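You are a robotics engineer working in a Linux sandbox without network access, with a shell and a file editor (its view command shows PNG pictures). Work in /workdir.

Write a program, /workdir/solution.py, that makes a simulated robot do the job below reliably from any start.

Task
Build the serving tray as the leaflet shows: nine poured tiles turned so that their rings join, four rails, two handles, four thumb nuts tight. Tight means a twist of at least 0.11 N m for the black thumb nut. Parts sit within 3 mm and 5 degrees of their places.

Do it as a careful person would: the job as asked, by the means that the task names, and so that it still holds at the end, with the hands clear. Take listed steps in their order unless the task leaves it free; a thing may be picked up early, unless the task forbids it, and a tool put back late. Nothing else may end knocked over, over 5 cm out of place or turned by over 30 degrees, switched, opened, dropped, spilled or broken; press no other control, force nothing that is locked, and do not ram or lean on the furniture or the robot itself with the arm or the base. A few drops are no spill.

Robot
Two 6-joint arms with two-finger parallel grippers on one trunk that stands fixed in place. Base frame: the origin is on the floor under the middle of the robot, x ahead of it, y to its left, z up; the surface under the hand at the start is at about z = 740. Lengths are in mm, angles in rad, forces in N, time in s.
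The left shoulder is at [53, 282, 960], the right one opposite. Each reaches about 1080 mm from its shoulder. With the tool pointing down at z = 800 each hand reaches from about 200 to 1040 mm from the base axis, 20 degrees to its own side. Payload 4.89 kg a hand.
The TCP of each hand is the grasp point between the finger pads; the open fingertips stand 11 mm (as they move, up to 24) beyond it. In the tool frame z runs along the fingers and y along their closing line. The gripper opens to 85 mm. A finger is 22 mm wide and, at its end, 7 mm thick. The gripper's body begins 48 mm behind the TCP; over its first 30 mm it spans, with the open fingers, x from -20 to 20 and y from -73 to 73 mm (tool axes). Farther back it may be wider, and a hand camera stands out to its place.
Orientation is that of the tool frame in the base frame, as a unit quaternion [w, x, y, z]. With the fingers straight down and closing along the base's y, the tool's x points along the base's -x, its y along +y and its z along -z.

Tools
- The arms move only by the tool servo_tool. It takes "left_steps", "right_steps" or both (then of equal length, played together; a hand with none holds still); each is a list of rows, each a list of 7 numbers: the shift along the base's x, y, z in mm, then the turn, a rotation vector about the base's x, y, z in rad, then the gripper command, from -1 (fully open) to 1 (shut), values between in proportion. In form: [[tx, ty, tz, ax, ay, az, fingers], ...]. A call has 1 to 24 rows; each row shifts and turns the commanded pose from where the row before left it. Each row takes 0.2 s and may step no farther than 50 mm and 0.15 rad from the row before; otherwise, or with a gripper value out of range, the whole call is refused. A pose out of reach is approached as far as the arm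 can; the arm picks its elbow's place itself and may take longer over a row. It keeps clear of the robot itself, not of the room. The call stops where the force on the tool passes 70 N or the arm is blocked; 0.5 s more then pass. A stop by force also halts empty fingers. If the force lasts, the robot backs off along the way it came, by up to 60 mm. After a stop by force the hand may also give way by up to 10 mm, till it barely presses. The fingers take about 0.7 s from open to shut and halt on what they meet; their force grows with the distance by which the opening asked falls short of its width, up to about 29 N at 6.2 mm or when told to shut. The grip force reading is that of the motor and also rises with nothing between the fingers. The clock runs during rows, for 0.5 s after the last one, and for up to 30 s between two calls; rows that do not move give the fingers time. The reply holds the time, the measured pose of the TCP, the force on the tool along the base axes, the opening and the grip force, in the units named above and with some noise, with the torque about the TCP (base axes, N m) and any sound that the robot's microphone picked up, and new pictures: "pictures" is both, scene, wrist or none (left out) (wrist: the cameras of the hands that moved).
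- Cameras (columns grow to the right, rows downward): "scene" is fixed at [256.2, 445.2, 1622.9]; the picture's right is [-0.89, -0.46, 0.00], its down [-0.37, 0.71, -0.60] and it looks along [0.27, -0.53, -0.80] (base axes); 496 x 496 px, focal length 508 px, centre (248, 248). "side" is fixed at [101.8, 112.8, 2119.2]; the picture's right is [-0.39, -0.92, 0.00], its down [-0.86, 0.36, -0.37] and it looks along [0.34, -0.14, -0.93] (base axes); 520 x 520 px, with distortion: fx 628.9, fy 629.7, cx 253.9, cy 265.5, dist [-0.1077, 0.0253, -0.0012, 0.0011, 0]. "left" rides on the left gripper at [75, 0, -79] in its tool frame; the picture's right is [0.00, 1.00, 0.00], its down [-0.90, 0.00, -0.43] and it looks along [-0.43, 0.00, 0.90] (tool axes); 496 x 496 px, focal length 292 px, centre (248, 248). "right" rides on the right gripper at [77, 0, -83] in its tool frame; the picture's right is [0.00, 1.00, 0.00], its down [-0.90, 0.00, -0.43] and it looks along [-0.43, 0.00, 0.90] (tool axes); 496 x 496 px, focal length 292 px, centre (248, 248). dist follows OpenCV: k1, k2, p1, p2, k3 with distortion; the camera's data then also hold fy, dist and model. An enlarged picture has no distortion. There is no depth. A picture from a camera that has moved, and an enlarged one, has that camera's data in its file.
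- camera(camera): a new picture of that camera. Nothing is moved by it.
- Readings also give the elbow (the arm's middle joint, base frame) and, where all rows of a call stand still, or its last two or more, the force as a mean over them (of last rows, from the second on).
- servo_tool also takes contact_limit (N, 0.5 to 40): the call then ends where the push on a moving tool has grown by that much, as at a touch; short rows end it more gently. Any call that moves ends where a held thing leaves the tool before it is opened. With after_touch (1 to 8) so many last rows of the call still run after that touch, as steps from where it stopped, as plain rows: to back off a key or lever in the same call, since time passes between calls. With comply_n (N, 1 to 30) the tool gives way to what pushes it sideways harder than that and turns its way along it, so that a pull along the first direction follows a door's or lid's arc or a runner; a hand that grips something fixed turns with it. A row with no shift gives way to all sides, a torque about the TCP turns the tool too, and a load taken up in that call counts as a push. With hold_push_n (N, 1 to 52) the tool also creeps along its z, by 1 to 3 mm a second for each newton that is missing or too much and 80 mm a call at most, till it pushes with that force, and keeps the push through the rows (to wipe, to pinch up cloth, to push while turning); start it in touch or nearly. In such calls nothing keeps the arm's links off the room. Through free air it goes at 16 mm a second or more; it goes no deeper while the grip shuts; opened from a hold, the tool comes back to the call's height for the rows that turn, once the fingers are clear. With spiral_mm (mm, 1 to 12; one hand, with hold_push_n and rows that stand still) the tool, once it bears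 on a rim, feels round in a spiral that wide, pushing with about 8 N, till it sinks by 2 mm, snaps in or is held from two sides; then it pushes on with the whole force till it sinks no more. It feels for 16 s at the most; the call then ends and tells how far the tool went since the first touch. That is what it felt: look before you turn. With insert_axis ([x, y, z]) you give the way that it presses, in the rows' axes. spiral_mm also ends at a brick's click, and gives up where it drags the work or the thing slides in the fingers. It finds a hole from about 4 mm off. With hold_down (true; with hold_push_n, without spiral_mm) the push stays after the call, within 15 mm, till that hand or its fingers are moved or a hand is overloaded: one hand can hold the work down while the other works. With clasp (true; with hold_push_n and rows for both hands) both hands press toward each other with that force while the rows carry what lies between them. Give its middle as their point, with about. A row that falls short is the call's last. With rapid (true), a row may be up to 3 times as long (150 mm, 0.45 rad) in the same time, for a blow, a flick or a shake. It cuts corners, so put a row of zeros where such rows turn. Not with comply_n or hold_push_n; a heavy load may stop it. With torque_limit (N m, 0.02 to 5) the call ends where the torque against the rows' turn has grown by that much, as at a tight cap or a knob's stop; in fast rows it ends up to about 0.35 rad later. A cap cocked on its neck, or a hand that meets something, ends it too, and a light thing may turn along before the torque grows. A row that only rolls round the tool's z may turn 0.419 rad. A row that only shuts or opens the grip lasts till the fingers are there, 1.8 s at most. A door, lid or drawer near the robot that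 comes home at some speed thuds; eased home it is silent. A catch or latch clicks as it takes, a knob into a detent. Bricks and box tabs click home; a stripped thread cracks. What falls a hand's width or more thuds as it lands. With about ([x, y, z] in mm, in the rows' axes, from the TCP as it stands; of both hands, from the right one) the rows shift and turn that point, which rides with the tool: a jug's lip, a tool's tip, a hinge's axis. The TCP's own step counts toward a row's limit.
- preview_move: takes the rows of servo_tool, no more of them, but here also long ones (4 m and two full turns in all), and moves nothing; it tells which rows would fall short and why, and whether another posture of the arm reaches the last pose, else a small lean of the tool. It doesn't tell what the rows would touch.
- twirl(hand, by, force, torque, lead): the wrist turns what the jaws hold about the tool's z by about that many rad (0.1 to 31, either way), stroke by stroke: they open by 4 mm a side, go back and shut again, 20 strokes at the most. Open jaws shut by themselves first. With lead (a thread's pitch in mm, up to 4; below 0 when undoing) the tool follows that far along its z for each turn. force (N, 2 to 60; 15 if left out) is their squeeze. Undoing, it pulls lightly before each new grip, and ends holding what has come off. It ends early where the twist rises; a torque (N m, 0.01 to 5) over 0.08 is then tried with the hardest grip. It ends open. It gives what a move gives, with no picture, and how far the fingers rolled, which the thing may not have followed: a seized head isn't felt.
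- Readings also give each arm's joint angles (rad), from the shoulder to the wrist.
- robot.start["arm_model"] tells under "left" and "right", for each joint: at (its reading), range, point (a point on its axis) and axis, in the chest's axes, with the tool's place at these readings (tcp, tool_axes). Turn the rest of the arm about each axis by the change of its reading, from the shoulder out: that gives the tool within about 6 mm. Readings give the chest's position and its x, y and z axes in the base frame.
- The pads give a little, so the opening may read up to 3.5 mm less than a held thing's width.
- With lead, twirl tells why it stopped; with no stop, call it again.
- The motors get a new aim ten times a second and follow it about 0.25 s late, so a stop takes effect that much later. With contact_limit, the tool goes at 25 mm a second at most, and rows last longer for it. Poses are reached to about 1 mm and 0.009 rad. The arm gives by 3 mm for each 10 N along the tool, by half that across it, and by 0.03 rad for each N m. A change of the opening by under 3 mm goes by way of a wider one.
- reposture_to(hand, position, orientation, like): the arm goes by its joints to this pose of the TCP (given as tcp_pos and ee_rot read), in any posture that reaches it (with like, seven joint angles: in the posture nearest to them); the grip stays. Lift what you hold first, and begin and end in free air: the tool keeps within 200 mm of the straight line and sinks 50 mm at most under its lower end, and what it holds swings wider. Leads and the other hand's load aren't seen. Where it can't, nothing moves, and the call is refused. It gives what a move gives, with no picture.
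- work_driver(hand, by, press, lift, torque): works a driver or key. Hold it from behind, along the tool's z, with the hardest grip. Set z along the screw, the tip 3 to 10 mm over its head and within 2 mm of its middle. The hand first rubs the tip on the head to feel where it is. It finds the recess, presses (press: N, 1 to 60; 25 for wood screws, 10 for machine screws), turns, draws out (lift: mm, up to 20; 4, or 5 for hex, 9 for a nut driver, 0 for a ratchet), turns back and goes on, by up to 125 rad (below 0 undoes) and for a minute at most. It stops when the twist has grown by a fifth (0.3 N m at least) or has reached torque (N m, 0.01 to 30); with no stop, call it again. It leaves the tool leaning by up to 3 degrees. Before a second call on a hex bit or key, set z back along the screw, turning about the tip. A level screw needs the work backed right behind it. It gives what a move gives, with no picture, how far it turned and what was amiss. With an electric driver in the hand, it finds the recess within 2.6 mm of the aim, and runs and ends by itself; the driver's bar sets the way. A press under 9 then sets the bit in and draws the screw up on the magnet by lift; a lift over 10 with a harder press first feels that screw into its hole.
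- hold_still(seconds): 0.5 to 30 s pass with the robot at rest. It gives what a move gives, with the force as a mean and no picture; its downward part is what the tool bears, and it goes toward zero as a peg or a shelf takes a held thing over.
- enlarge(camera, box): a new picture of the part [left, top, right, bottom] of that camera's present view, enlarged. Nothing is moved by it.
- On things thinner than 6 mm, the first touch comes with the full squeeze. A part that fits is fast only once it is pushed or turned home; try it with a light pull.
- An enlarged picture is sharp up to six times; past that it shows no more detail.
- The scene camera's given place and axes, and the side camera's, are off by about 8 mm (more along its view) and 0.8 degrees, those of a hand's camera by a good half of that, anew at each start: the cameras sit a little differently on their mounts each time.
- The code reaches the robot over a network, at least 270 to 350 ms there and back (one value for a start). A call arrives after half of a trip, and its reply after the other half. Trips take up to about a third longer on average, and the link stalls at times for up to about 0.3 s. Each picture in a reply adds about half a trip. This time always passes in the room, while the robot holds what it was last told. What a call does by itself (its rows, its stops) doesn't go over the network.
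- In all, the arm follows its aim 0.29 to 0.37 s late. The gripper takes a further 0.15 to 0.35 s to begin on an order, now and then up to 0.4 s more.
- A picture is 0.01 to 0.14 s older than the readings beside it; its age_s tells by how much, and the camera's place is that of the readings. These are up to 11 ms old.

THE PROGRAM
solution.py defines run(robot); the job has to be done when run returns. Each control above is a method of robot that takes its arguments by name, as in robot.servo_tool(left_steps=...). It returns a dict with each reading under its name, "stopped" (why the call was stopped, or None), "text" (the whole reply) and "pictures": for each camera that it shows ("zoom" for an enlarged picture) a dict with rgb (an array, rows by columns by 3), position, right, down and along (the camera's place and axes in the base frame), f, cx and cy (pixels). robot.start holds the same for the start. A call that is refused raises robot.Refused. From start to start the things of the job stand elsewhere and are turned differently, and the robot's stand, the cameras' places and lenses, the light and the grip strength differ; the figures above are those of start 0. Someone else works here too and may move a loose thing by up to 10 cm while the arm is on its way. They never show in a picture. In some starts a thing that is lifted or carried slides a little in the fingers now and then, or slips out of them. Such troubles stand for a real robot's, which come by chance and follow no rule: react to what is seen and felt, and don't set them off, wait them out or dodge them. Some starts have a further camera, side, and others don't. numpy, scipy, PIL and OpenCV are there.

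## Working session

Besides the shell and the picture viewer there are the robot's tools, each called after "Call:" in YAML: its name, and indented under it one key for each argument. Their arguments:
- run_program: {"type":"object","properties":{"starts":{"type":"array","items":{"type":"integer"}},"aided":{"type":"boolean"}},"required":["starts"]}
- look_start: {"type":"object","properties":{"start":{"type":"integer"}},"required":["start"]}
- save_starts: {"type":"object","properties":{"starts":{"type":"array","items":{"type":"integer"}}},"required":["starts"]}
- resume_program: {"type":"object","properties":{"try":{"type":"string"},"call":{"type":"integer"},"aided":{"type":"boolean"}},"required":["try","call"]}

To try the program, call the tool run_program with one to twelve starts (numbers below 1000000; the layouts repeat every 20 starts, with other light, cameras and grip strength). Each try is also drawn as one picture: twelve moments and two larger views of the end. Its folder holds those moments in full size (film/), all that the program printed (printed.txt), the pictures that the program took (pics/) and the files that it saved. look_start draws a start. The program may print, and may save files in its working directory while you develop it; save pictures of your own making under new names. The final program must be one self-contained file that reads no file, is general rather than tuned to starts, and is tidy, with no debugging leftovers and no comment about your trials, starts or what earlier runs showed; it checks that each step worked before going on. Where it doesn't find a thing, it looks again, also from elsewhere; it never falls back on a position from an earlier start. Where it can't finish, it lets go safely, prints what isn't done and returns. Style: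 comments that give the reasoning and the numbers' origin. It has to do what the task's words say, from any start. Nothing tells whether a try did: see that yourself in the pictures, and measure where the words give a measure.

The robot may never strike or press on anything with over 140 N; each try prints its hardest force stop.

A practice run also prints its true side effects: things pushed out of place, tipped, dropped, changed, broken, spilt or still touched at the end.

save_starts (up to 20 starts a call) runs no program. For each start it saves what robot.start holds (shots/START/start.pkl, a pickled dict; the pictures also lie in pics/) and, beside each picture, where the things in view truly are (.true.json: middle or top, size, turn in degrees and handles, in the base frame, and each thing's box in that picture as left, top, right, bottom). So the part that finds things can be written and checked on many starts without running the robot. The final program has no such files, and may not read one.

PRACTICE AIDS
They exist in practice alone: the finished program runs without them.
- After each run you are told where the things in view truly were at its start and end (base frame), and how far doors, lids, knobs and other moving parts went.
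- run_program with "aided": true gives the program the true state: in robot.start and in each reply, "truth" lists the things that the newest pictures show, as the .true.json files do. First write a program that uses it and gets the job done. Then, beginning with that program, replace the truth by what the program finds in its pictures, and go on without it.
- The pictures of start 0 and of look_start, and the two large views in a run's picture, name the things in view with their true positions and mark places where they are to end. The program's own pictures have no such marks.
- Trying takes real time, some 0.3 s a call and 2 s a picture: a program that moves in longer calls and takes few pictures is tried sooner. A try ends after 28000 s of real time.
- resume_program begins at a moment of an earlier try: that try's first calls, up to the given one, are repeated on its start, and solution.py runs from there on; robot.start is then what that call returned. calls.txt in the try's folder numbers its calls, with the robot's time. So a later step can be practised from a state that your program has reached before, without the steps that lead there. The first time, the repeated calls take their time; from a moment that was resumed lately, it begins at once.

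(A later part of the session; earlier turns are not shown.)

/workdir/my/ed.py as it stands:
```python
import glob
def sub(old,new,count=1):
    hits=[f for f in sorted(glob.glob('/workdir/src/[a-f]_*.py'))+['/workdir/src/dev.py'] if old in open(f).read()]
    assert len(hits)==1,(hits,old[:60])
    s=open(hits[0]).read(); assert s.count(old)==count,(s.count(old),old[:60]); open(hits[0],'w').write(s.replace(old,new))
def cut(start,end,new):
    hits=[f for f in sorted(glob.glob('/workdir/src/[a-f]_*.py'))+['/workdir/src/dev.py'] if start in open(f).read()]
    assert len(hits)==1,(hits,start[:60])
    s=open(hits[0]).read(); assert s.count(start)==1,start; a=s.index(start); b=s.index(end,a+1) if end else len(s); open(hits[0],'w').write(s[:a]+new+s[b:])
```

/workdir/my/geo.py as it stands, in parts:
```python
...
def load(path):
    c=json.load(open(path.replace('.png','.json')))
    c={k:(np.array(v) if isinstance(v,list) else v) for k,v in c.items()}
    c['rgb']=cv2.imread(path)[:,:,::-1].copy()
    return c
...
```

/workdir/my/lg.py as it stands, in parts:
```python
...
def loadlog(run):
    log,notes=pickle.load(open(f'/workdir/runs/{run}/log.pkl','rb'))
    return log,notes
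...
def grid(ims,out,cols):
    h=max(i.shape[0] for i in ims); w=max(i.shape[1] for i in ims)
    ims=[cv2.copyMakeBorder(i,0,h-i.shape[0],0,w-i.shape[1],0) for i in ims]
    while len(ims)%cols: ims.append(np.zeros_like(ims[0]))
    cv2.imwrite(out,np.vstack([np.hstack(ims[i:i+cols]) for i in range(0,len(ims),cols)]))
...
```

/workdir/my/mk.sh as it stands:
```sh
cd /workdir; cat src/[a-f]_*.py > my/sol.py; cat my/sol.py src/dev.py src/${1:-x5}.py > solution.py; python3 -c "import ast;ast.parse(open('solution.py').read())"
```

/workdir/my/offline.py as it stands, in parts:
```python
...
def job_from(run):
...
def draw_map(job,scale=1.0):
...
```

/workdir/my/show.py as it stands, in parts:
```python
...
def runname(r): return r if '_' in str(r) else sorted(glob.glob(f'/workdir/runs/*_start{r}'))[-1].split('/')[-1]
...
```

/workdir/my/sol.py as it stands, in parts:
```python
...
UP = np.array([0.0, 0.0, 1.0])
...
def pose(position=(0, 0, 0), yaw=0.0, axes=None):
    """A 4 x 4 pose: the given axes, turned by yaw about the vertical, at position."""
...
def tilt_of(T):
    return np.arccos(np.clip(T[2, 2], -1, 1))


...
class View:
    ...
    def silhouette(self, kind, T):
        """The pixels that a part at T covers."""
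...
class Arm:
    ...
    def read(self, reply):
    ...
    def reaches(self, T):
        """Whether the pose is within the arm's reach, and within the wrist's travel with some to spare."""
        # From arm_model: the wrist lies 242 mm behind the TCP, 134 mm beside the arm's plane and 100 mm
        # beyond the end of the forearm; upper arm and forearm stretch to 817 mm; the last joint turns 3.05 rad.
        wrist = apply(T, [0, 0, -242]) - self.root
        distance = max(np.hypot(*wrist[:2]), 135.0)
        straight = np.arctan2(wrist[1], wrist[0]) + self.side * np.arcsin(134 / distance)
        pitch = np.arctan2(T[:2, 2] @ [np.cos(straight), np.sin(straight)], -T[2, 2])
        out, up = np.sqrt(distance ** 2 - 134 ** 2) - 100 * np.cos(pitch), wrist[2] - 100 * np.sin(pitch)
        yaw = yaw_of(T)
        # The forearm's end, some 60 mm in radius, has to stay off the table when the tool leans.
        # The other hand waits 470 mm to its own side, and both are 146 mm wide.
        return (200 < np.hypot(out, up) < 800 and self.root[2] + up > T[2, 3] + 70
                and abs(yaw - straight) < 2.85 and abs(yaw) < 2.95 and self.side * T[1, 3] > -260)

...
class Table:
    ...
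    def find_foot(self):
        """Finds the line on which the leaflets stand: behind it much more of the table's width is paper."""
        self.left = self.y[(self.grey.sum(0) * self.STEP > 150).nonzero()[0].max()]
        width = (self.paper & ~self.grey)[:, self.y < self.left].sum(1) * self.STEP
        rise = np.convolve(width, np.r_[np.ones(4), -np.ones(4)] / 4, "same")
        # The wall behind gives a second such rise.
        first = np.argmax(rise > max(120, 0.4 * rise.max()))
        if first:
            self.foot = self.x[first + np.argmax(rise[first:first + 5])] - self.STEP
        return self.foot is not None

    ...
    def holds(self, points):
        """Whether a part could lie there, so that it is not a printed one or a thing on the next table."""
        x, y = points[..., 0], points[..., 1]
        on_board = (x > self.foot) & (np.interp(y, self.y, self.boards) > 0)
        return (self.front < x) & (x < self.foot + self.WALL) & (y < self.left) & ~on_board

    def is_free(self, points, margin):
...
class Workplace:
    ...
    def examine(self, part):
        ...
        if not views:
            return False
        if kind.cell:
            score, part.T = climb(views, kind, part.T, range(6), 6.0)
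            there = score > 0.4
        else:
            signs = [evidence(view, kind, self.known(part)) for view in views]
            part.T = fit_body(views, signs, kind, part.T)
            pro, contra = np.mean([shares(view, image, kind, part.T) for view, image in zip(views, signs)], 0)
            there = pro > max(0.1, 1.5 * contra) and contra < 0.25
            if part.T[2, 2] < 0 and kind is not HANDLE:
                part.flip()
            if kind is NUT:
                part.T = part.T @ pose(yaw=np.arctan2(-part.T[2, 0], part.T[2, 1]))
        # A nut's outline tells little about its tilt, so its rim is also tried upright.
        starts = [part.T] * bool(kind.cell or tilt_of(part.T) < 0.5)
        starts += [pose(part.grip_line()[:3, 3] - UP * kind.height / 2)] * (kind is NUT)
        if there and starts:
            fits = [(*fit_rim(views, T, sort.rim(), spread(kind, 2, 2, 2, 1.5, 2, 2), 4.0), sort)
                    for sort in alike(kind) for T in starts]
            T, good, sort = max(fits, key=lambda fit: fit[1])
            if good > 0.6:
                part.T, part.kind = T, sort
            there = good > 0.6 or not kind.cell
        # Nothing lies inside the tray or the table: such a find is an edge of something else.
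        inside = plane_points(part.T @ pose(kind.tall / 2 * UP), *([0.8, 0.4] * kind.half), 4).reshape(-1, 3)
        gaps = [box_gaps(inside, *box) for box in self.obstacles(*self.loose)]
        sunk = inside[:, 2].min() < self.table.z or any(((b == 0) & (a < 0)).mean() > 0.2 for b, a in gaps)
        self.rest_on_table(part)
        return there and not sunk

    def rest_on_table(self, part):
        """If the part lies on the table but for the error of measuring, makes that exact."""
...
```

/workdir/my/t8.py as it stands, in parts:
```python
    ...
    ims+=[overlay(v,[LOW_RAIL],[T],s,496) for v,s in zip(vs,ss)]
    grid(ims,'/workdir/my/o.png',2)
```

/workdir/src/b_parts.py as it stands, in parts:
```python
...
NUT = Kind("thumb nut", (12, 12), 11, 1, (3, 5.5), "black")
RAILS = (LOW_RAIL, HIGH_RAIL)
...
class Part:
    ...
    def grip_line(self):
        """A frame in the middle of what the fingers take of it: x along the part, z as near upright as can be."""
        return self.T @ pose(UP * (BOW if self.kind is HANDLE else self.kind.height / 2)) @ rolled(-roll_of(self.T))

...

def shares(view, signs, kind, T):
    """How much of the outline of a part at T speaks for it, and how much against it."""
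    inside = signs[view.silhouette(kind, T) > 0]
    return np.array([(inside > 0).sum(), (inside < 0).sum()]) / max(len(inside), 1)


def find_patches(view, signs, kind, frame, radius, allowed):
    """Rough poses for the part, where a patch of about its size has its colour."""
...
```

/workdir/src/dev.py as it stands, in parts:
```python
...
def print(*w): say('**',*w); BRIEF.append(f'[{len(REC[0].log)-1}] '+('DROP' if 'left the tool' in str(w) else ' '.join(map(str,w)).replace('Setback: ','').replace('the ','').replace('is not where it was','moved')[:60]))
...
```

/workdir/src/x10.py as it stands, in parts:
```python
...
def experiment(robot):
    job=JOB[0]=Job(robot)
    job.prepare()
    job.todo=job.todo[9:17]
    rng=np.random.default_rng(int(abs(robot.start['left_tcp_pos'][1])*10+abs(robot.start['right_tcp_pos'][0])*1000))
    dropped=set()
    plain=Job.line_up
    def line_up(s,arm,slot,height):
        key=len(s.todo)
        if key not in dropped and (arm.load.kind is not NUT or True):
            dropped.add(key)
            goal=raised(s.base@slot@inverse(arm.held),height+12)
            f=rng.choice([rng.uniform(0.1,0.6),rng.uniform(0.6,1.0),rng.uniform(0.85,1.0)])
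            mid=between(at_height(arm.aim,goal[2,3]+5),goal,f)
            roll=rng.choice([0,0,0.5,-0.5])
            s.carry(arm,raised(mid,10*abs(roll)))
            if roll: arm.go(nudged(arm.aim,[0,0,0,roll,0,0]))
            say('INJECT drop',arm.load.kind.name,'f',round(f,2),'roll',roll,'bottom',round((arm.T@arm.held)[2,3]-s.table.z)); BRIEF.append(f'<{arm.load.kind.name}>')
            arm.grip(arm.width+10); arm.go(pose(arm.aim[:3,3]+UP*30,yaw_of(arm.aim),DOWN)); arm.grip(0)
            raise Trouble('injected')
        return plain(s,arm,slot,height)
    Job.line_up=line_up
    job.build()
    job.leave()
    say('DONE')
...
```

```bash
cd /workdir && python3 - <<'E'
import sys; sys.path.insert(0,'/workdir/my')
from ed import *
sub('''        # The other hand waits 470 mm to its own side, and both are 146 mm wide.
        return (200 < np.hypot(out, up) < 800 and self.root[2] + up > T[2, 3] + 70
''','''        # Nearer than 300 mm the elbow swings back against the trunk.
        # The other hand waits 470 mm to its own side, and both are 146 mm wide.
        return (np.hypot(out, up) < 800 and self.root[2] + up > T[2, 3] + 70 and min(distance, T[0, 3]) > 300
''')
sub('''def shares(view, signs, kind, T):
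    """How much of the outline of a part at T speaks for it, and how much against it."""
    inside = signs[view.silhouette(kind, T) > 0]
    return np.array([(inside > 0).sum(), (inside < 0).sum()]) / max(len(inside), 1)
''','''def shares(view, signs, kind, T):
    """How much of a part at T shows its colour, how much another, and how much of a 6 mm border has its colour too."""
    mask = view.silhouette(kind, T)
    border = cv2.distanceTransform(1 - mask, cv2.DIST_L2, 3) < 6 * view.f / np.linalg.norm(view.eye - T[:3, 3])
    inside, border = signs[mask > 0], signs[border & (mask == 0)]
    return np.array([found.sum() / max(len(found), 1) for found in (inside > 0, inside < 0, border > 0)])
''')
sub('''            pro, contra = np.mean([shares(view, image, kind, part.T) for view, image in zip(views, signs)], 0)
            there = pro > max(0.1, 1.5 * contra) and contra < 0.25
''','''            pro, contra, spill = np.mean([shares(view, image, kind, part.T) for view, image in zip(views, signs)], 0)
            there = pro > max(0.1, 1.5 * contra, 1.5 * spill) and contra < 0.25
''')
sub('''        # A nut's outline tells little about its tilt, so its rim is also tried upright.
        starts = [part.T] * bool(kind.cell or tilt_of(part.T) < 0.5)
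        starts += [pose(part.grip_line()[:3, 3] - UP * kind.height / 2)] * (kind is NUT)
''','''        # An outline tells little about the tilt of a nut, or of a rail seen against wood: they are also tried upright.
        starts = [part.T] * bool(kind.cell or tilt_of(part.T) < 0.5)
        starts += [part.grip_line() @ pose(-UP * kind.height / 2)] * (kind in RAILS)
        starts += [pose(part.grip_line()[:3, 3] - UP * kind.height / 2)] * (kind is NUT)
''')
sub('''            if good > 0.6:
                part.T, part.kind = T, sort
            there = good > 0.6 or not kind.cell
''','''            if good > (0.75 if kind in RAILS else 0.6):
                part.T, part.kind = T, sort
            there = good > 0.6 or not kind.cell
''')
sub('''        self.rest_on_table(part)
        return there and not sunk
''','''        self.rest_on_table(part)
        return there and not sunk and inside[:, 2].mean() < self.table.z + 80 and self.table.holds(inside.mean(0))
''')
sub('''        return (self.front < x) & (x < self.foot + self.WALL) & (y < self.left) & ~on_board
''','''        return (self.front < x) & (x < self.foot + self.WALL) & (self.right < y) & (y < self.left) & ~on_board
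''')
sub('''        self.left = self.y[(self.grey.sum(0) * self.STEP > 150).nonzero()[0].max()]
''','''        self.right, self.left = self.y[(self.grey.sum(0) * self.STEP > 150).nonzero()[0][[0, -1]]]
''')
E
python3 - <<'E'
import sys; sys.path.insert(0,'/workdir/my')
from offline import *
ims=[]
for r in ['21','22','23','24','25','26']:
    job=job_from(r); t=job.table; print(r,t.y[(t.grey.sum(0)*3>150).nonzero()[0][[0,-1]]],t.front,t.foot,job.base[:2,3], [a.root for a in job.arms][0]); ims.append(draw_map(job,0.36))
grid(ims,'/workdir/my/o.png',3)
E
```

```text
21 [-516.  459.] 207.0 801.0 [601.88  69.73] [ 60.1 420.  959.9]
22 [-501.  456.] 249.0 855.0 [630.71  85.23] [ 60.2 420.  959.9]
23 [-492.  459.] 210.0 798.0 [598.01  79.88] [ 59.8 419.9 960. ]
24 [-579.  357.] 249.0 843.0 [661.92  -1.11] [ 59.9 420.2 960. ]
25 [-558.  408.] 300.0 891.0 [709.01  33.7 ] [ 60.  419.9 960.1]
26 [-549.  408.] 300.0 903.0 [562.26  43.88] [ 60.1 420.  960.1]
```

View /workdir/my/o.png

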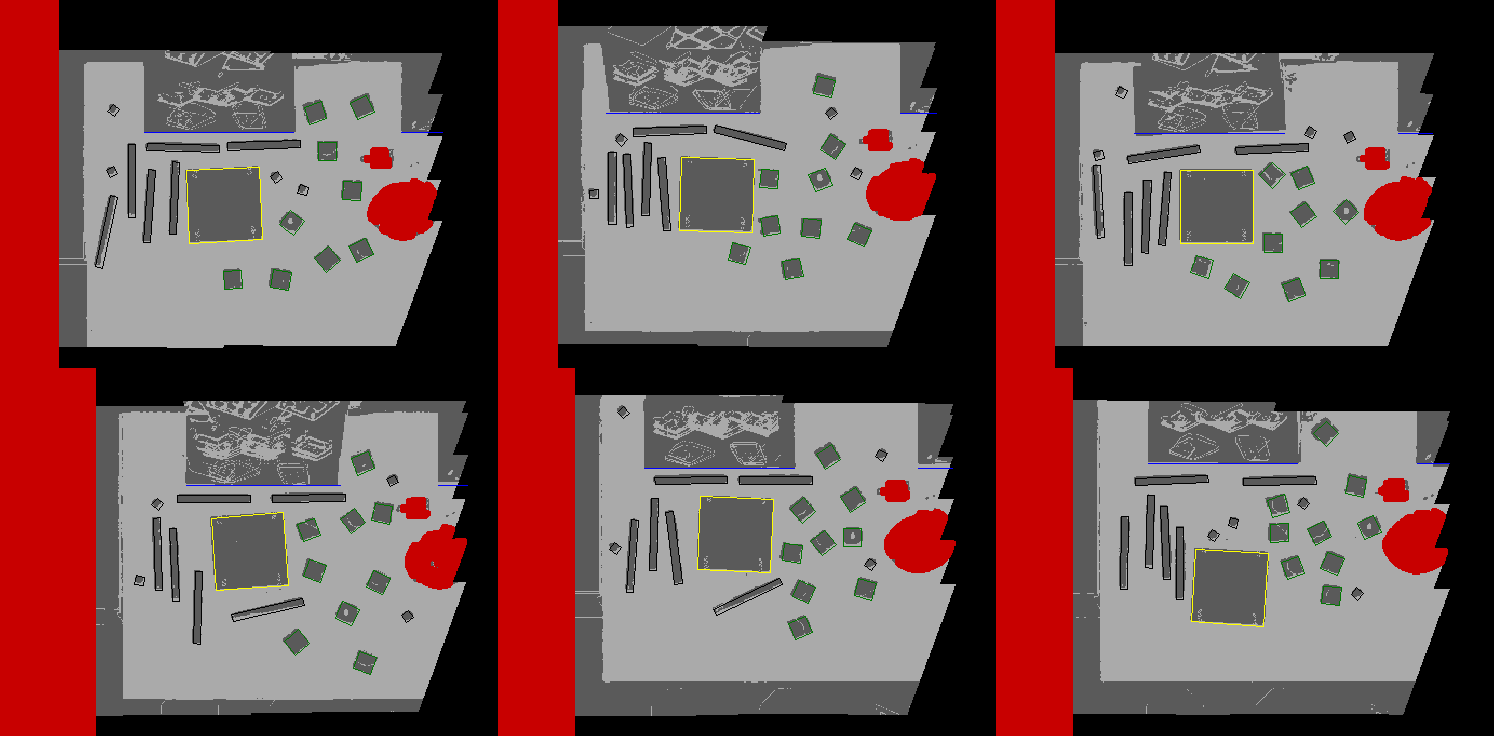

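```bash
cd /workdir && python3 - <<'E'
s=open('src/x10.py').read()
s=s.replace("job.todo=job.todo[9:17]","job.todo=job.todo[:17]").replace("if key not in dropped and (arm.load.kind is not NUT or True):","if key not in dropped and key in (14,9,8,6,5,4,3,2,1):")
open('src/x10.py','w').write(s)
E
sh my/mk.sh x10
```

```text
(no output)
```

Call:
run_program:
  starts: [27,28,29,30,31,32]

```text
start 27: the program ran to its end; ended at 2668 s after 960 calls; force stops 0; side effects: none; picture: runs/020_start27/film.png
truly, at the start (base frame, mm): 
truly, at the end (base frame, mm): studded base middle [585.0, 22.0, 762.0], turned -90.0 degrees; gold tile middle [586.0, 21.0, 757.0], turned 90.0 degrees; teal tile middle [586.0, -31.0, 757.0], turned -180.0 degrees; teal tile middle [585.0, 75.0, 757.0], turned 0.0 degrees; teal tile middle [639.0, 22.0, 757.0], turned -90.0 degrees; teal tile middle [532.0, 21.0, 757.0], turned 90.0 degrees; blue tile middle [638.0, 75.0, 757.0], turned 0.0 degrees; blue tile middle [532.0, 74.0, 757.0], turned 90.0 degrees; blue tile middle [532.0, -32.0, 757.0], turned -180.0 degrees; blue tile middle [638.0, -32.0, 757.0], turned -90.0 degrees; walnut rail middle [494.0, 22.0, 761.0], turned -90.0 degrees; walnut rail middle [676.0, 21.0, 761.0], turned 90.0 degrees; walnut rail middle [585.0, -70.0, 761.0], turned -180.0 degrees; walnut rail middle [585.0, 112.0, 761.0], turned 180.0 degrees; gold handle middle [585.0, 113.0, 788.0], turned -180.0 degrees; gold handle middle [586.0, -69.0, 788.0], turned -180.0 degrees
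left to do: 0 | [911] injected.

start 28: the program ran to its end; ended at 2413 s after 885 calls; force stops 0; side effects: none; picture: runs/020_start28/film.png
truly, at the start (base frame, mm): 
truly, at the end (base frame, mm): studded base middle [605.0, -68.0, 762.0], turned -92.0 degrees; gold tile middle [606.0, -68.0, 757.0], turned -2.0 degrees; teal tile middle [552.0, -66.0, 757.0], turned 88.0 degrees; teal tile middle [603.0, -120.0, 757.0], turned 178.0 degrees; teal tile middle [608.0, -15.0, 757.0], turned -2.0 degrees; teal tile middle [659.0, -69.0, 757.0], turned -92.0 degrees; blue tile middle [660.0, -17.0, 757.0], turned -2.0 degrees; blue tile middle [656.0, -123.0, 757.0], turned -92.0 degrees; blue tile middle [550.0, -119.0, 757.0], turned 178.0 degrees; blue tile middle [554.0, -13.0, 757.0], turned 88.0 degrees; walnut rail middle [514.0, -64.0, 761.0], turned -92.0 degrees; walnut rail middle [696.0, -71.0, 761.0], turned 88.0 degrees; walnut rail middle [429.0, 175.0, 749.0], turned -91.0 degrees; walnut rail middle [609.0, 24.0, 761.0], turned 178.0 degrees; gold handle middle [746.0, 59.0, 758.0], turned 95.0 degrees; gold handle middle [740.0, -205.0, 758.0], turned 89.0 degrees
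left to do: 5 | EXC Trouble('too many setbacks in a row')

start 29: the program ran to its end; ended at 3224 s after 1217 calls; force stops 0; side effects: tile nut2 is still touched; picture: runs/020_start29/film.png
truly, at the start (base frame, mm): 
truly, at the end (base frame, mm): studded base middle [610.0, 36.0, 762.0], turned -93.0 degrees; gold tile middle [611.0, 36.0, 757.0], turned -93.0 degrees; teal tile middle [664.0, 33.0, 757.0], turned -93.0 degrees; teal tile middle [613.0, 89.0, 757.0], turned -3.0 degrees; teal tile middle [607.0, -16.0, 757.0], turned 177.0 degrees; teal tile middle [557.0, 39.0, 757.0], turned 87.0 degrees; blue tile middle [666.0, 86.0, 757.0], turned -3.0 degrees; blue tile middle [554.0, -14.0, 757.0], turned 177.0 degrees; blue tile middle [660.0, -20.0, 757.0], turned -93.0 degrees; blue tile middle [560.0, 92.0, 757.0], turned 87.0 degrees; walnut rail middle [702.0, 31.0, 761.0], turned -93.0 degrees; walnut rail middle [519.0, 40.0, 761.0], turned 87.0 degrees; walnut rail middle [616.0, 127.0, 761.0], turned 177.0 degrees; walnut rail middle [606.0, -55.0, 761.0], turned 177.0 degrees; gold handle middle [616.0, 127.0, 789.0], turned 177.0 degrees; gold handle middle [606.0, -55.0, 788.0], turned -3.0 degrees
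left to do: 2 | EXC Trouble('too many setbacks in a row')

start 30: the program ran to its end; ended at 175 s after 70 calls; force stops 0; side effects: none; picture: runs/020_start30/film.png
truly, at the start (base frame, mm): 
truly, at the end (base frame, mm): 
left to do: 19 | EXC Trouble('the right arm does not get to [ 963.  -73. 1041.]')

start 31: the program ran to its end; ended at 3642 s after 1366 calls; force stops 0; side effects: clock dial was pushed out of place; clock dial is still touched; picture: runs/020_start31/film.png
truly, at the start (base frame, mm): 
truly, at the end (base frame, mm): 
left to do: 6 | EXC Trouble('too many setbacks in a row')

start 32: the program ran to its end; ended at 2201 s after 831 calls; force stops 0; side effects: none; picture: runs/020_start32/film.png
truly, at the start (base frame, mm): 
truly, at the end (base frame, mm): studded base middle [632.0, 92.0, 762.0], turned -93.0 degrees; gold tile middle [632.0, 92.0, 757.0], turned -3.0 degrees; teal tile middle [630.0, 39.0, 757.0], turned 177.0 degrees; teal tile middle [685.0, 89.0, 757.0], turned -93.0 degrees; teal tile middle [635.0, 145.0, 757.0], turned -3.0 degrees; teal tile middle [579.0, 94.0, 757.0], turned 87.0 degrees; blue tile middle [687.0, 142.0, 757.0], turned -3.0 degrees; blue tile middle [577.0, 41.0, 757.0], turned 177.0 degrees; blue tile middle [683.0, 36.0, 757.0], turned -93.0 degrees; blue tile middle [582.0, 147.0, 757.0], turned 87.0 degrees; walnut rail middle [723.0, 88.0, 761.0], turned -93.0 degrees; walnut rail middle [541.0, 96.0, 761.0], turned -93.0 degrees; walnut rail middle [627.0, 1.0, 761.0], turned 177.0 degrees; walnut rail middle [627.0, 1.0, 779.0], turned 177.0 degrees; gold handle middle [782.0, 289.0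, 758.0], turned 86.0 degrees; gold handle middle [808.0, -34.0, 758.0], turned 90.0 degrees
left to do: 5 | EXC Trouble('too many setbacks in a row')
```

```bash
cd /workdir; cat > my/ev.sh <<'E'
grep -E "INJECT|Setback|examined|SET_RIGHT|DRAG|PUT_DOWN|MAKE_WAY|SLIDE|TIGHTEN|move (set_right)" /workdir/runs/$1/dev.txt | grep -v "injected" | sed -E 's/ [0-9]+s\]/]/; s/\*\* Setback://; s/\(stopped in row.*\)//; s/  +/ /g' | cut -c1-${2:-120}
E
sh my/ev.sh 020_start27; echo; sh my/ev.sh 020_start28 | tail -n +18 | head -60; tail -20 runs/020_start30/dev.txt | cut -c1-200
```

```text
[121] INJECT drop edge tile f 0.85 roll -0.5 bottom 39
[136] examined True edge tile [549. -57.6 756.5] tilt 1 roll -1 on table False
[151] MAKE_WAY
[159] PUT_DOWN
[207] the right arm was stopped .
[219] examined False corner tile [586.2 -52.6 749.7] tilt 21 roll -21 on table False
[225] examined False corner tile [558.1 83.7 752.8] tilt 23 roll 3 on table False
[231] examined False corner tile [526.4 20. 749.1] tilt 10 roll 2 on table False
[237] examined False corner tile [589.4 74. 752.2] tilt 7 roll -7 on table False
[243] examined False corner tile [638.4 20.2 752.4] tilt 1 roll 0 on table False
[251] examined False corner tile [644.5 20.5 752.4] tilt 2 roll -1 on table False
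[257] examined False corner tile [585.5 73.3 752.6] tilt 2 roll 1 on table False
[263] examined False corner tile [520.7 47.8 752.9] tilt 26 roll -21 on table False
[271] examined False corner tile [516.9 5.9 749.2] tilt 28 roll -8 on table False
[277] examined False corner tile [526.2 53.7 755.8] tilt 27 roll -26 on table False
[286] examined False corner tile [542.3 74.3 757. ] tilt 8 roll 3 on table False
[292] examined False corner tile [593.7 -38.9 747. ] tilt 18 roll -17 on table False
[300] examined False corner tile [587.3 89. 747.1] tilt 32 roll -22 on table False
[306] examined False corner tile [602.7 -37.8 743.9] tilt 49 roll -49 on table False
[314] examined False corner tile [656.2 18.5 745.7] tilt 27 roll -18 on table False
[320] examined False corner tile [602.2 74.8 748.6] tilt 37 roll -12 on table False
[333] examined False corner tile [532. -32.5 752.8] tilt 1 roll -1 on table False
[339] examined False corner tile [521. 15.9 747.2] tilt 59 roll -19 on table False
[345] examined False corner tile [586.6 -49.7 747.4] tilt 26 roll -21 on table False
[353] examined False corner tile [654.9 19.9 748.3] tilt 29 roll -22 on table False
[359] no corner tile is to be found.
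[370] examined False corner tile [585.3 -48.6 749.2] tilt 31 roll -27 on table False
[376] examined False corner tile [587.8 89.4 749.6] tilt 29 roll -18 on table False
[382] examined False corner tile [526.9 20.3 748.5] tilt 11 roll -2 on table False
[388] examined False corner tile [654.9 19.1 748.1] tilt 30 roll -23 on table False
[396] examined False corner tile [555.6 -43.2 751.6] tilt 28 roll -28 on table False
[402] examined False corner tile [585. 73.4 752.8] tilt 1 roll 1 on table False
[410] examined False corner tile [543.1 74.3 757.5] tilt 15 roll -15 on table False
[416] examined False corner tile [515.1 9.9 751.5] tilt 22 roll -7 on table False
[425] examined True corner tile [534.1 67.2 758.1] tilt 11 roll 0 on table False
[431] examined True corner tile [533.7 67.4 759.2] tilt 12 roll 3 on table False
[431] SLIDE
[443] examined True corner tile [532.5 73.8 753.1] tilt 1 roll 0 on table False
[452] the right arm was stopped .
[464] examined True corner tile [ 842.1 -343. 740.2] tilt 0 roll 0 on table True
[493] INJECT drop corner tile f 0.34 roll 0.5 bottom 44
[508] examined True corner tile [ 525.5 -202.4 740.2] tilt 0 roll 0 on table True
[533] INJECT drop lower rail f 0.94 roll -0.5 bottom 68
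[548] examined True lower rail [405.7 44.7 750.2] tilt 90 roll 90 on table True
[548] SET_RIGHT
[552] move set_right free off [-0.4 0.7 -0.1] F [-0.15 0.09 -0.66] M [0.01 0. 0.01] w 17.8
[552] PUT_DOWN
[559] the lower rail has been laid down anew.
[570] examined True lower rail [347.8 48.1 740.2] tilt 0 roll 0 on table True
[623] INJECT drop upper rail f 0.55 roll 0.0 bottom 50
[638] examined True upper rail [591.9 183.3 740.2] tilt 0 roll 0 on table True
[674] INJECT drop upper rail f 0.94 roll 0.0 bottom 48
[689] examined True upper rail [585.1 -56.2 762.3] tilt 2 roll -2 on table False
[689] SET_RIGHT
[693] move set_right free off [0.5 1. 1.5] F [ 0. -0.18 -0.3 ] M [-0.01 -0.02 0.01] w 19.9
[693] PUT_DOWN
[729] INJECT drop handle f 0.89 roll 0.5 bottom 67
[744] examined True handle [ 600. -118.2 750.6] tilt 101 roll -101 on table True
[744] SET_RIGHT
[748] move set_right free off [-0.5 -0.8 0.8] F [ 0.14 0.09 -0.61] M [-0.01 -0.01 0.02] w 10.3
[748] PUT_DOWN
[754] the handle has been laid down anew.
[766] examined True handle [ 471.6 -243.9 740.2] tilt 0 roll 0 on table True
[806] INJECT drop handle f 0.55 roll 0.0 bottom 60
[821] examined True handle [ 534.8 -148.3 740.2] tilt 0 roll 0 on table True
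[856] INJECT drop thumb nut f 0.66 roll -0.5 bottom 68
[884] TIGHTEN
[908] INJECT drop thumb nut f 0.34 roll 0.5 bottom 69
[915] MAKE_WAY
[921] PUT_DOWN
[944] TIGHTEN

[372] the lower rail has been laid down anew.
[384] examined True upper rail [ 351.3 -111.7 746.4] tilt 69 roll 69 on table False
[384] SET_RIGHT
[388] move set_right free off [-1. 0.1 -0.5] F [ 0. 0.14 -0.49] M [-0.01 0. -0.01] w 18.1
[388] PUT_DOWN
[394] the lower rail has been laid down anew.
[405] examined True upper rail [ 353.9 -119.5 745.6] tilt 68 roll 68 on table False
[405] SET_RIGHT
[409] move set_right free off [ 0.8 0.3 -0.1] F [-0.33 0.01 -0.38] M [-0.01 0.03 -0.02] w 18.0
[409] PUT_DOWN
[415] the lower rail has been laid down anew.
[426] examined True upper rail [ 357.3 -128.9 746.2] tilt 68 roll 68 on table False
[426] SET_RIGHT
[430] move set_right free off [-0.8 -0.6 -0.5] F [-0.12 -0.07 -0.36] M [-0.04 0.02 -0.01] w 17.9
[430] PUT_DOWN
[436] the lower rail has been laid down anew.
[447] examined True upper rail [ 361.1 -138.1 746.4] tilt 68 roll 68 on table False
[447] SET_RIGHT
[451] move set_right free off [0.5 0.1 0.8] F [ 0.12 -0.18 -0.82] M [-0.02 -0.01 -0.01] w 18.2
[451] PUT_DOWN
[457] the lower rail has been laid down anew.
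[468] examined True upper rail [ 364.9 -147.1 746.3] tilt 66 roll 66 on table False
[468] SET_RIGHT
[468] DRAG
[468] SLIDE
[473] the lower rail had to be dragged clear.
[482] examined True upper rail [ 310. -169.7 740.5] tilt 0 roll 0 on table True
[488] on a close look the upper rail is the other sort.
[491] SET_RIGHT
[496] move set_right free off [-0.4 0.3 0.3] F [-0.05 0.13 -0.25] M [0.03 0.02 0.04] w 19.9
[496] PUT_DOWN
[503] the lower rail has been laid down anew.
[512] examined True upper rail [ 307.6 -167.5 749.3] tilt 87 roll 87 on table False
[512] SET_RIGHT
[512] DRAG
[512] SLIDE
[517] the lower rail had to be dragged clear.
[526] examined True upper rail [ 296.1 -140.2 750.5] tilt 90 roll 90 on table True
[526] SET_RIGHT
[530] move set_right free off [-0.1 0.1 -0.2] F [ 0.12 0. -0.55] M [-0.04 0.03 -0.01] w 17.9
[530] PUT_DOWN
[536] the lower rail has been laid down anew.
[545] examined True lower rail [ 318.9 -130. 740.5] tilt 0 roll 0 on table True
[582] INJECT drop upper rail f 0.88 roll 0.0 bottom 49
[597] examined True lower rail [613.1 86. 740.5] tilt 0 roll 0 on table True
[625] on a close look the lower rail is the other sort.
[628] SET_RIGHT
[632] move set_right free off [ 0.7 -0.5 0.6] F [ 0.43 -0.08 -0.16] M [-0.02 0.01 0. ] w 19.8
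[632] PUT_DOWN
[638] the upper rail has been laid down anew.
[649] examined True lower rail [576.4 183.7 740.5] tilt 0 roll 0 on table True
[655] on a close look the lower rail is the other sort.
[658] SET_RIGHT
[663] move set_right free off [ 0.5 -0.3 0.5] F [-0.1 0.19 -0.35] M [-0.01 0. 0. ] w 20.3
[663] PUT_DOWN
[670] the upper rail has been laid down anew.
[681] examined True lower rail [567.1 193.2 740.5] tilt 0 roll 0 on table True
[687] on a close look the lower rail is the other sort.
[690] SET_RIGHT
[690] DRAG
[70 175s] Traceback (most recent call last):
  File "solution.py", line 1793, in run
    try: experiment(rec)
         ~~~~~~~~~~^^^^^
  File "solution.py", line 1801, in experiment
    job.prepare()
    ~~~~~~~~~~~^^
  File "solution.py", line 1019, in prepare
    for i, (view, frame) in enumerate(self.sweep(arm)):
                            ~~~~~~~~~^^^^^^^^^^^^^^^^^
  File "solution.py", line 1005, in sweep
    self.travel(arm, arm.over(np.array([x, y, self.table.z]), 390))
    ~~~~~~~~~~~^^^^^^^^^^^^^^^^^^^^^^^^^^^^^^^^^^^^^^^^^^^^^^^^^^^^
  File "solution.py", line 939, in travel
    arm.go(*self.route(arm, goal, (740 if self.table is None else self.table.z) + 120), goal, within=100)
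    ~~~~~~^^^^^^^^^^^^^^^^^^^^^^^^^^^^^^^^^^^^^^^^^^^^^^^^^^^^^^^^^^^^^^^^^^^^^^^^^^^^^^^^^^^^^^^^^^^^^^^
  File "solution.py", line 270, in go
    raise Trouble(f"the {self.name} arm does not get to {goals[-1][:3, 3].round()}")
<run_path>.Trouble: the right arm does not get to [ 963.  -73. 1041.]
```

```bash
cd /workdir && python3 - <<'E'
import sys; sys.path.insert(0,'my')
from show import *
log,notes=loadlog(runname('30'))
for i in list(range(58,71)):
    n,kw,r=log[i]
    if n=='servo_tool': print(i,list(kw)[0],len(list(kw.values())[0]),np.array(list(kw.values())[0])[:,:3].sum(0).round(),r['right_tcp_pos'],r['right_ee_rot'],r['right_joint angles'],r['stopped'])
    else: print(i,n)
E
grep ribs runs/020_start30/dev.txt; python3 my/show.py 4 370 30:$(python3 -c "print(','.join(map(str,[23,25,27,29,31,33,60,62,64,66,68])))")
```

```text
58 camera
59 right_steps 16 [-171. -234.  224.] [393.7, -73.4, 1041.2] [0.0, -0.002, 1.0, 0.0] [0.522, -0.04, 0.0, 1.873, 1.833, 1.571, 0.517] None
60 camera
61 right_steps 9 [118.   0.  -0.] [512.3, -73.3, 1041.3] [0.0, 0.002, 1.0, 0.0] [0.417, 0.175, 0.0, 1.642, 1.817, 1.571, 0.421] None
62 camera
63 right_steps 9 [118.   0.  -0.] [631.2, -72.0, 1041.6] [0.0, 0.002, 1.0, 0.0] [0.346, 0.408, 0.0, 1.333, 1.742, 1.571, 0.349] None
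64 camera
65 right_steps 9 [118.  -0.  -0.] [749.6, -72.0, 1041.4] [0.0, -0.003, 1.0, -0.001] [0.293, 0.686, 0.0, 0.899, 1.585, 1.573, 0.288] None
66 camera
67 right_steps 9 [118.  -0.  -0.] [849.2, -72.5, 1040.3] [0.003, 0.002, 1.0, 0.0] [0.258, 1.145, 0.0, 0.044, 1.192, 1.573, 0.264] None
68 camera
69 right_steps 9 [114.  -0.   1.] [850.7, -73.0, 1040.0] [0.004, 0.002, 1.0, 0.001] [0.258, 1.152, 0.0, 0.028, 1.189, 1.571, 0.262] None
70 right_steps 6 [112.   0.   1.] [851.3, -72.7, 1039.2] [0.005, 0.002, 1.0, 0.001] [0.258, 1.159, 0.0, 0.019, 1.187, 1.571, 0.262] None
[11 26s]     ribs calibrate 1 [0.1 0.1 1.8] [0.  0.  0.4] n 45 
[21 47s]     ribs calibrate 6 [ 2.8  0.1 -1.7] [0.  0.  0.2] n 38 [ 0.85  0.16  2.83 -4.48 -0.03 -4.24]
[27 59s]     ribs calibrate 9 [0. 0. 0.] [ 0.  0. -0.] n 31 [ 1.01 -0.07  2.69 -5.66 -0.58 -4.41]
[42 109s]     ribs calibrate 1 [ 7.4  4.3 -5.4] [0.  0.  0.3] n 48 
[52 128s]     ribs calibrate 6 [-7.5 -4.3  5.3] [ 0.   0.  -0.3] n 45 [-4.   -4.23 -8.44 -0.27 -6.75  4.16]
[58 140s]     ribs calibrate 9 [-0.1  0.   0. ] [0. 0. 0.] n 32 [-4.04 -4.48 -8.49 -1.04 -6.66  4.09]
```

View /workdir/runs/020_start30/film.png

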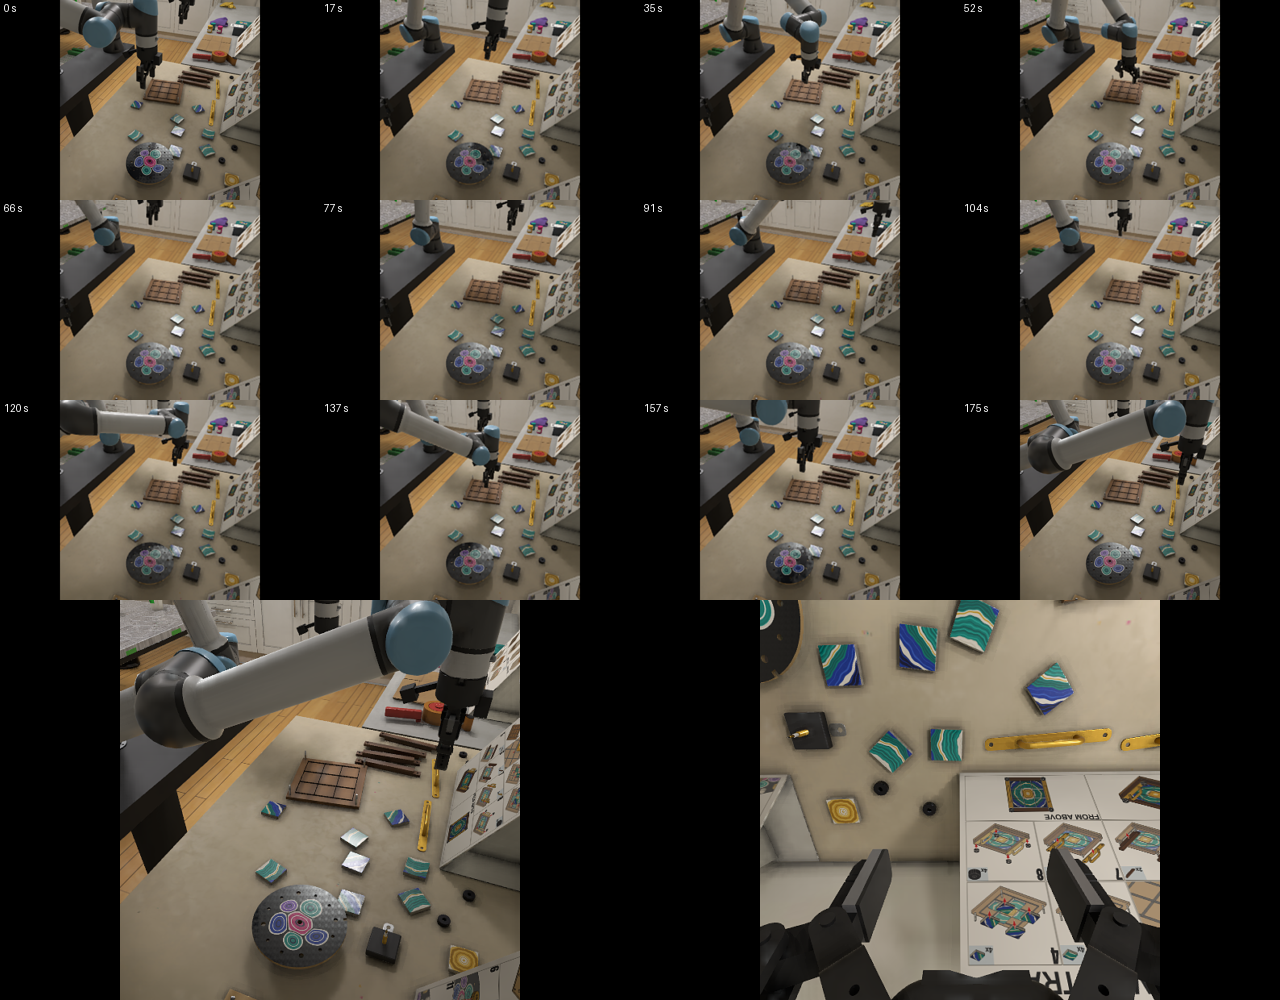

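```bash
cd /workdir && echo 32; sh my/ev.sh 020_start32 | awk '/INJECT drop upper/{f=1} f' | head -40; echo; echo 29; sh my/ev.sh 020_start29 | awk '/INJECT drop thumb/{f=1} f' | head -40; echo; echo 31; sh my/ev.sh 020_start31 | awk '/INJECT drop lower/{f=1} f' | grep -v "examined False" | head -70
```

```text
32
[402] INJECT drop upper rail f 0.4 roll 0.5 bottom 61
[417] examined True lower rail [630.7 300.7 739.8] tilt 0 roll 0 on table True
[445] examined True lower rail [651.7 183.3 755.7] tilt 4 roll 3 on table False
[445] the upper rail does not sit in its place.
[448] SET_RIGHT
[452] move set_right free off [0.4 0.2 0.9] F [-0.19 -0.05 -0.31] M [ 0.02 -0.06 0.01] w 20.1
[452] PUT_DOWN
[458] the upper rail has been laid down anew.
[469] examined True upper rail [406.2 259.1 739.8] tilt 0 roll 0 on table True
[496] on a close look the lower rail is the other sort.
[499] SET_RIGHT
[503] move set_right free off [ 0. -0.4 -0.4] F [-0.13 -0.11 -0.42] M [0.02 0.02 0.03] w 20.2
[503] PUT_DOWN
[509] the upper rail has been laid down anew.
[520] examined True lower rail [602.4 290.7 739.8] tilt 0 roll 0 on table True
[526] on a close look the lower rail is the other sort.
[529] SET_RIGHT
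[533] move set_right free off [-0.2 0.1 1.2] F [-0.05 0.14 -0.43] M [-0.03 0.01 0.02] w 20.2
[533] PUT_DOWN
[539] the upper rail has been laid down anew.
[550] examined True lower rail [573.9 281.7 739.8] tilt 0 roll 0 on table True
[556] on a close look the lower rail is the other sort.
[559] SET_RIGHT
[563] move set_right free off [0.2 0.1 0.2] F [-0.15 0.1 -0.28] M [-0.02 0.01 -0.02] w 20.3
[563] PUT_DOWN
[569] the upper rail has been laid down anew.
[580] examined True lower rail [545.7 272.2 739.8] tilt 0 roll 0 on table True
[586] on a close look the lower rail is the other sort.
[589] SET_RIGHT
[593] move set_right free off [0.3 0.4 1.4] F [ 0.2 0.26 -0.35] M [-0.01 -0.02 -0.02] w 20.0
[593] PUT_DOWN
[599] the upper rail has been laid down anew.
[610] examined True lower rail [551.2 339.4 739.8] tilt 0 roll 0 on table True
[617] on a close look the lower rail is the other sort.
[620] SET_RIGHT
[624] move set_right free off [-0.1 0.6 0.4] F [-0.42 -0.26 -0.12] M [-0.01 0.02 0.01] w 20.0
[624] PUT_DOWN
[630] the upper rail has been laid down anew.
[641] examined True upper rail [541.2 326.3 749.8] tilt 90 roll -90 on table True
[641] SET_RIGHT

29
[828] INJECT drop thumb nut f 0.88 roll 0.0 bottom 58
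[856] TIGHTEN
[874] examined False thumb nut [705.6 121.9 773.3] tilt 1 roll 1 on table False
[874] the thumb nut is not in its place.
[885] examined True thumb nut [729.9 147.3 740.2] tilt 0 roll 0 on table True
[887] a stud does not show where it should.
[913] the thumb nut does not go over its stud.
[914] PUT_DOWN
[937] the thumb nut does not go over its stud.
[938] PUT_DOWN
[959] the thumb nut does not go over its stud.
[960] PUT_DOWN
[983] the thumb nut does not go over its stud.
[984] PUT_DOWN
[1006] the thumb nut does not go over its stud.
[1007] PUT_DOWN
[1033] the thumb nut does not go over its stud.
[1034] PUT_DOWN
[1057] the thumb nut does not go over its stud.
[1058] PUT_DOWN
[1081] the thumb nut does not go over its stud.
[1082] PUT_DOWN
[1105] the thumb nut does not go over its stud.
[1106] PUT_DOWN
[1132] the thumb nut does not go over its stud.
[1133] PUT_DOWN
[1159] the thumb nut does not go over its stud.
[1160] PUT_DOWN
[1190] the thumb nut does not go over its stud.
[1191] PUT_DOWN
[1217] the thumb nut does not go over its stud.

31
[320] INJECT drop lower rail f 0.88 roll 0.5 bottom 68
[335] examined True lower rail [540.1 -66.6 740.9] tilt 0 roll 0 on table True
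[365] on a close look the upper rail is the other sort.
[374] on a close look the upper rail is the other sort.
[377] MAKE_WAY
[382] PUT_DOWN
[386] MAKE_WAY
[386] DRAG
[386] SLIDE
[392] the lower rail had to be dragged clear.
[403] examined True lower rail [526.3 -53.4 740.9] tilt 0 roll 0 on table True
[436] INJECT drop upper rail f 0.99 roll 0.0 bottom 48
[518] no upper rail is to be found.
[594] no upper rail is to be found.
[652] examined True upper rail [ 557.5 -507.4 792.4] tilt 15 roll -7 on table False
[652] SET_RIGHT
[655] the fingers missed the upper rail.
[704] examined True lower rail [ 556.9 -508.9 780.3] tilt 29 roll -29 on table False
[704] SET_RIGHT
[707] the fingers missed the upper rail.
[813] no upper rail is to be found.
[843] examined True lower rail [ 678.1 -554.2 779.3] tilt 12 roll -12 on table False
[843] SET_RIGHT
[843] DRAG
[843] the upper rail cannot be got at.
[846] SET_RIGHT
[849] the fingers missed the upper rail.
[898] examined True lower rail [ 552.1 -541.2 767.1] tilt 37 roll -35 on table False
[898] SET_RIGHT
[901] the fingers missed the upper rail.
[1001] no upper rail is to be found.
[1037] examined True lower rail [ 672.1 -550.6 766. ] tilt 13 roll -6 on table False
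[1037] SET_RIGHT
[1039] the fingers met something beside the upper rail.
[1133] no upper rail is to be found.
[1183] examined True lower rail [ 549.8 -542. 778.9] tilt 28 roll 28 on table False
[1183] SET_RIGHT
[1186] the fingers missed the upper rail.
[1251] examined True lower rail [ 681.5 -543.4 786.2] tilt 37 roll -37 on table False
[1251] SET_RIGHT
[1254] the fingers missed the upper rail.
[1317] examined True upper rail [ 548.1 -550.4 779. ] tilt 15 roll -14 on table False
[1317] SET_RIGHT
[1320] the fingers missed the upper rail.
[1363] examined True lower rail [ 676.1 -547.4 778.5] tilt 1 roll 0 on table False
[1363] SET_RIGHT
[1366] the fingers missed the upper rail.
```

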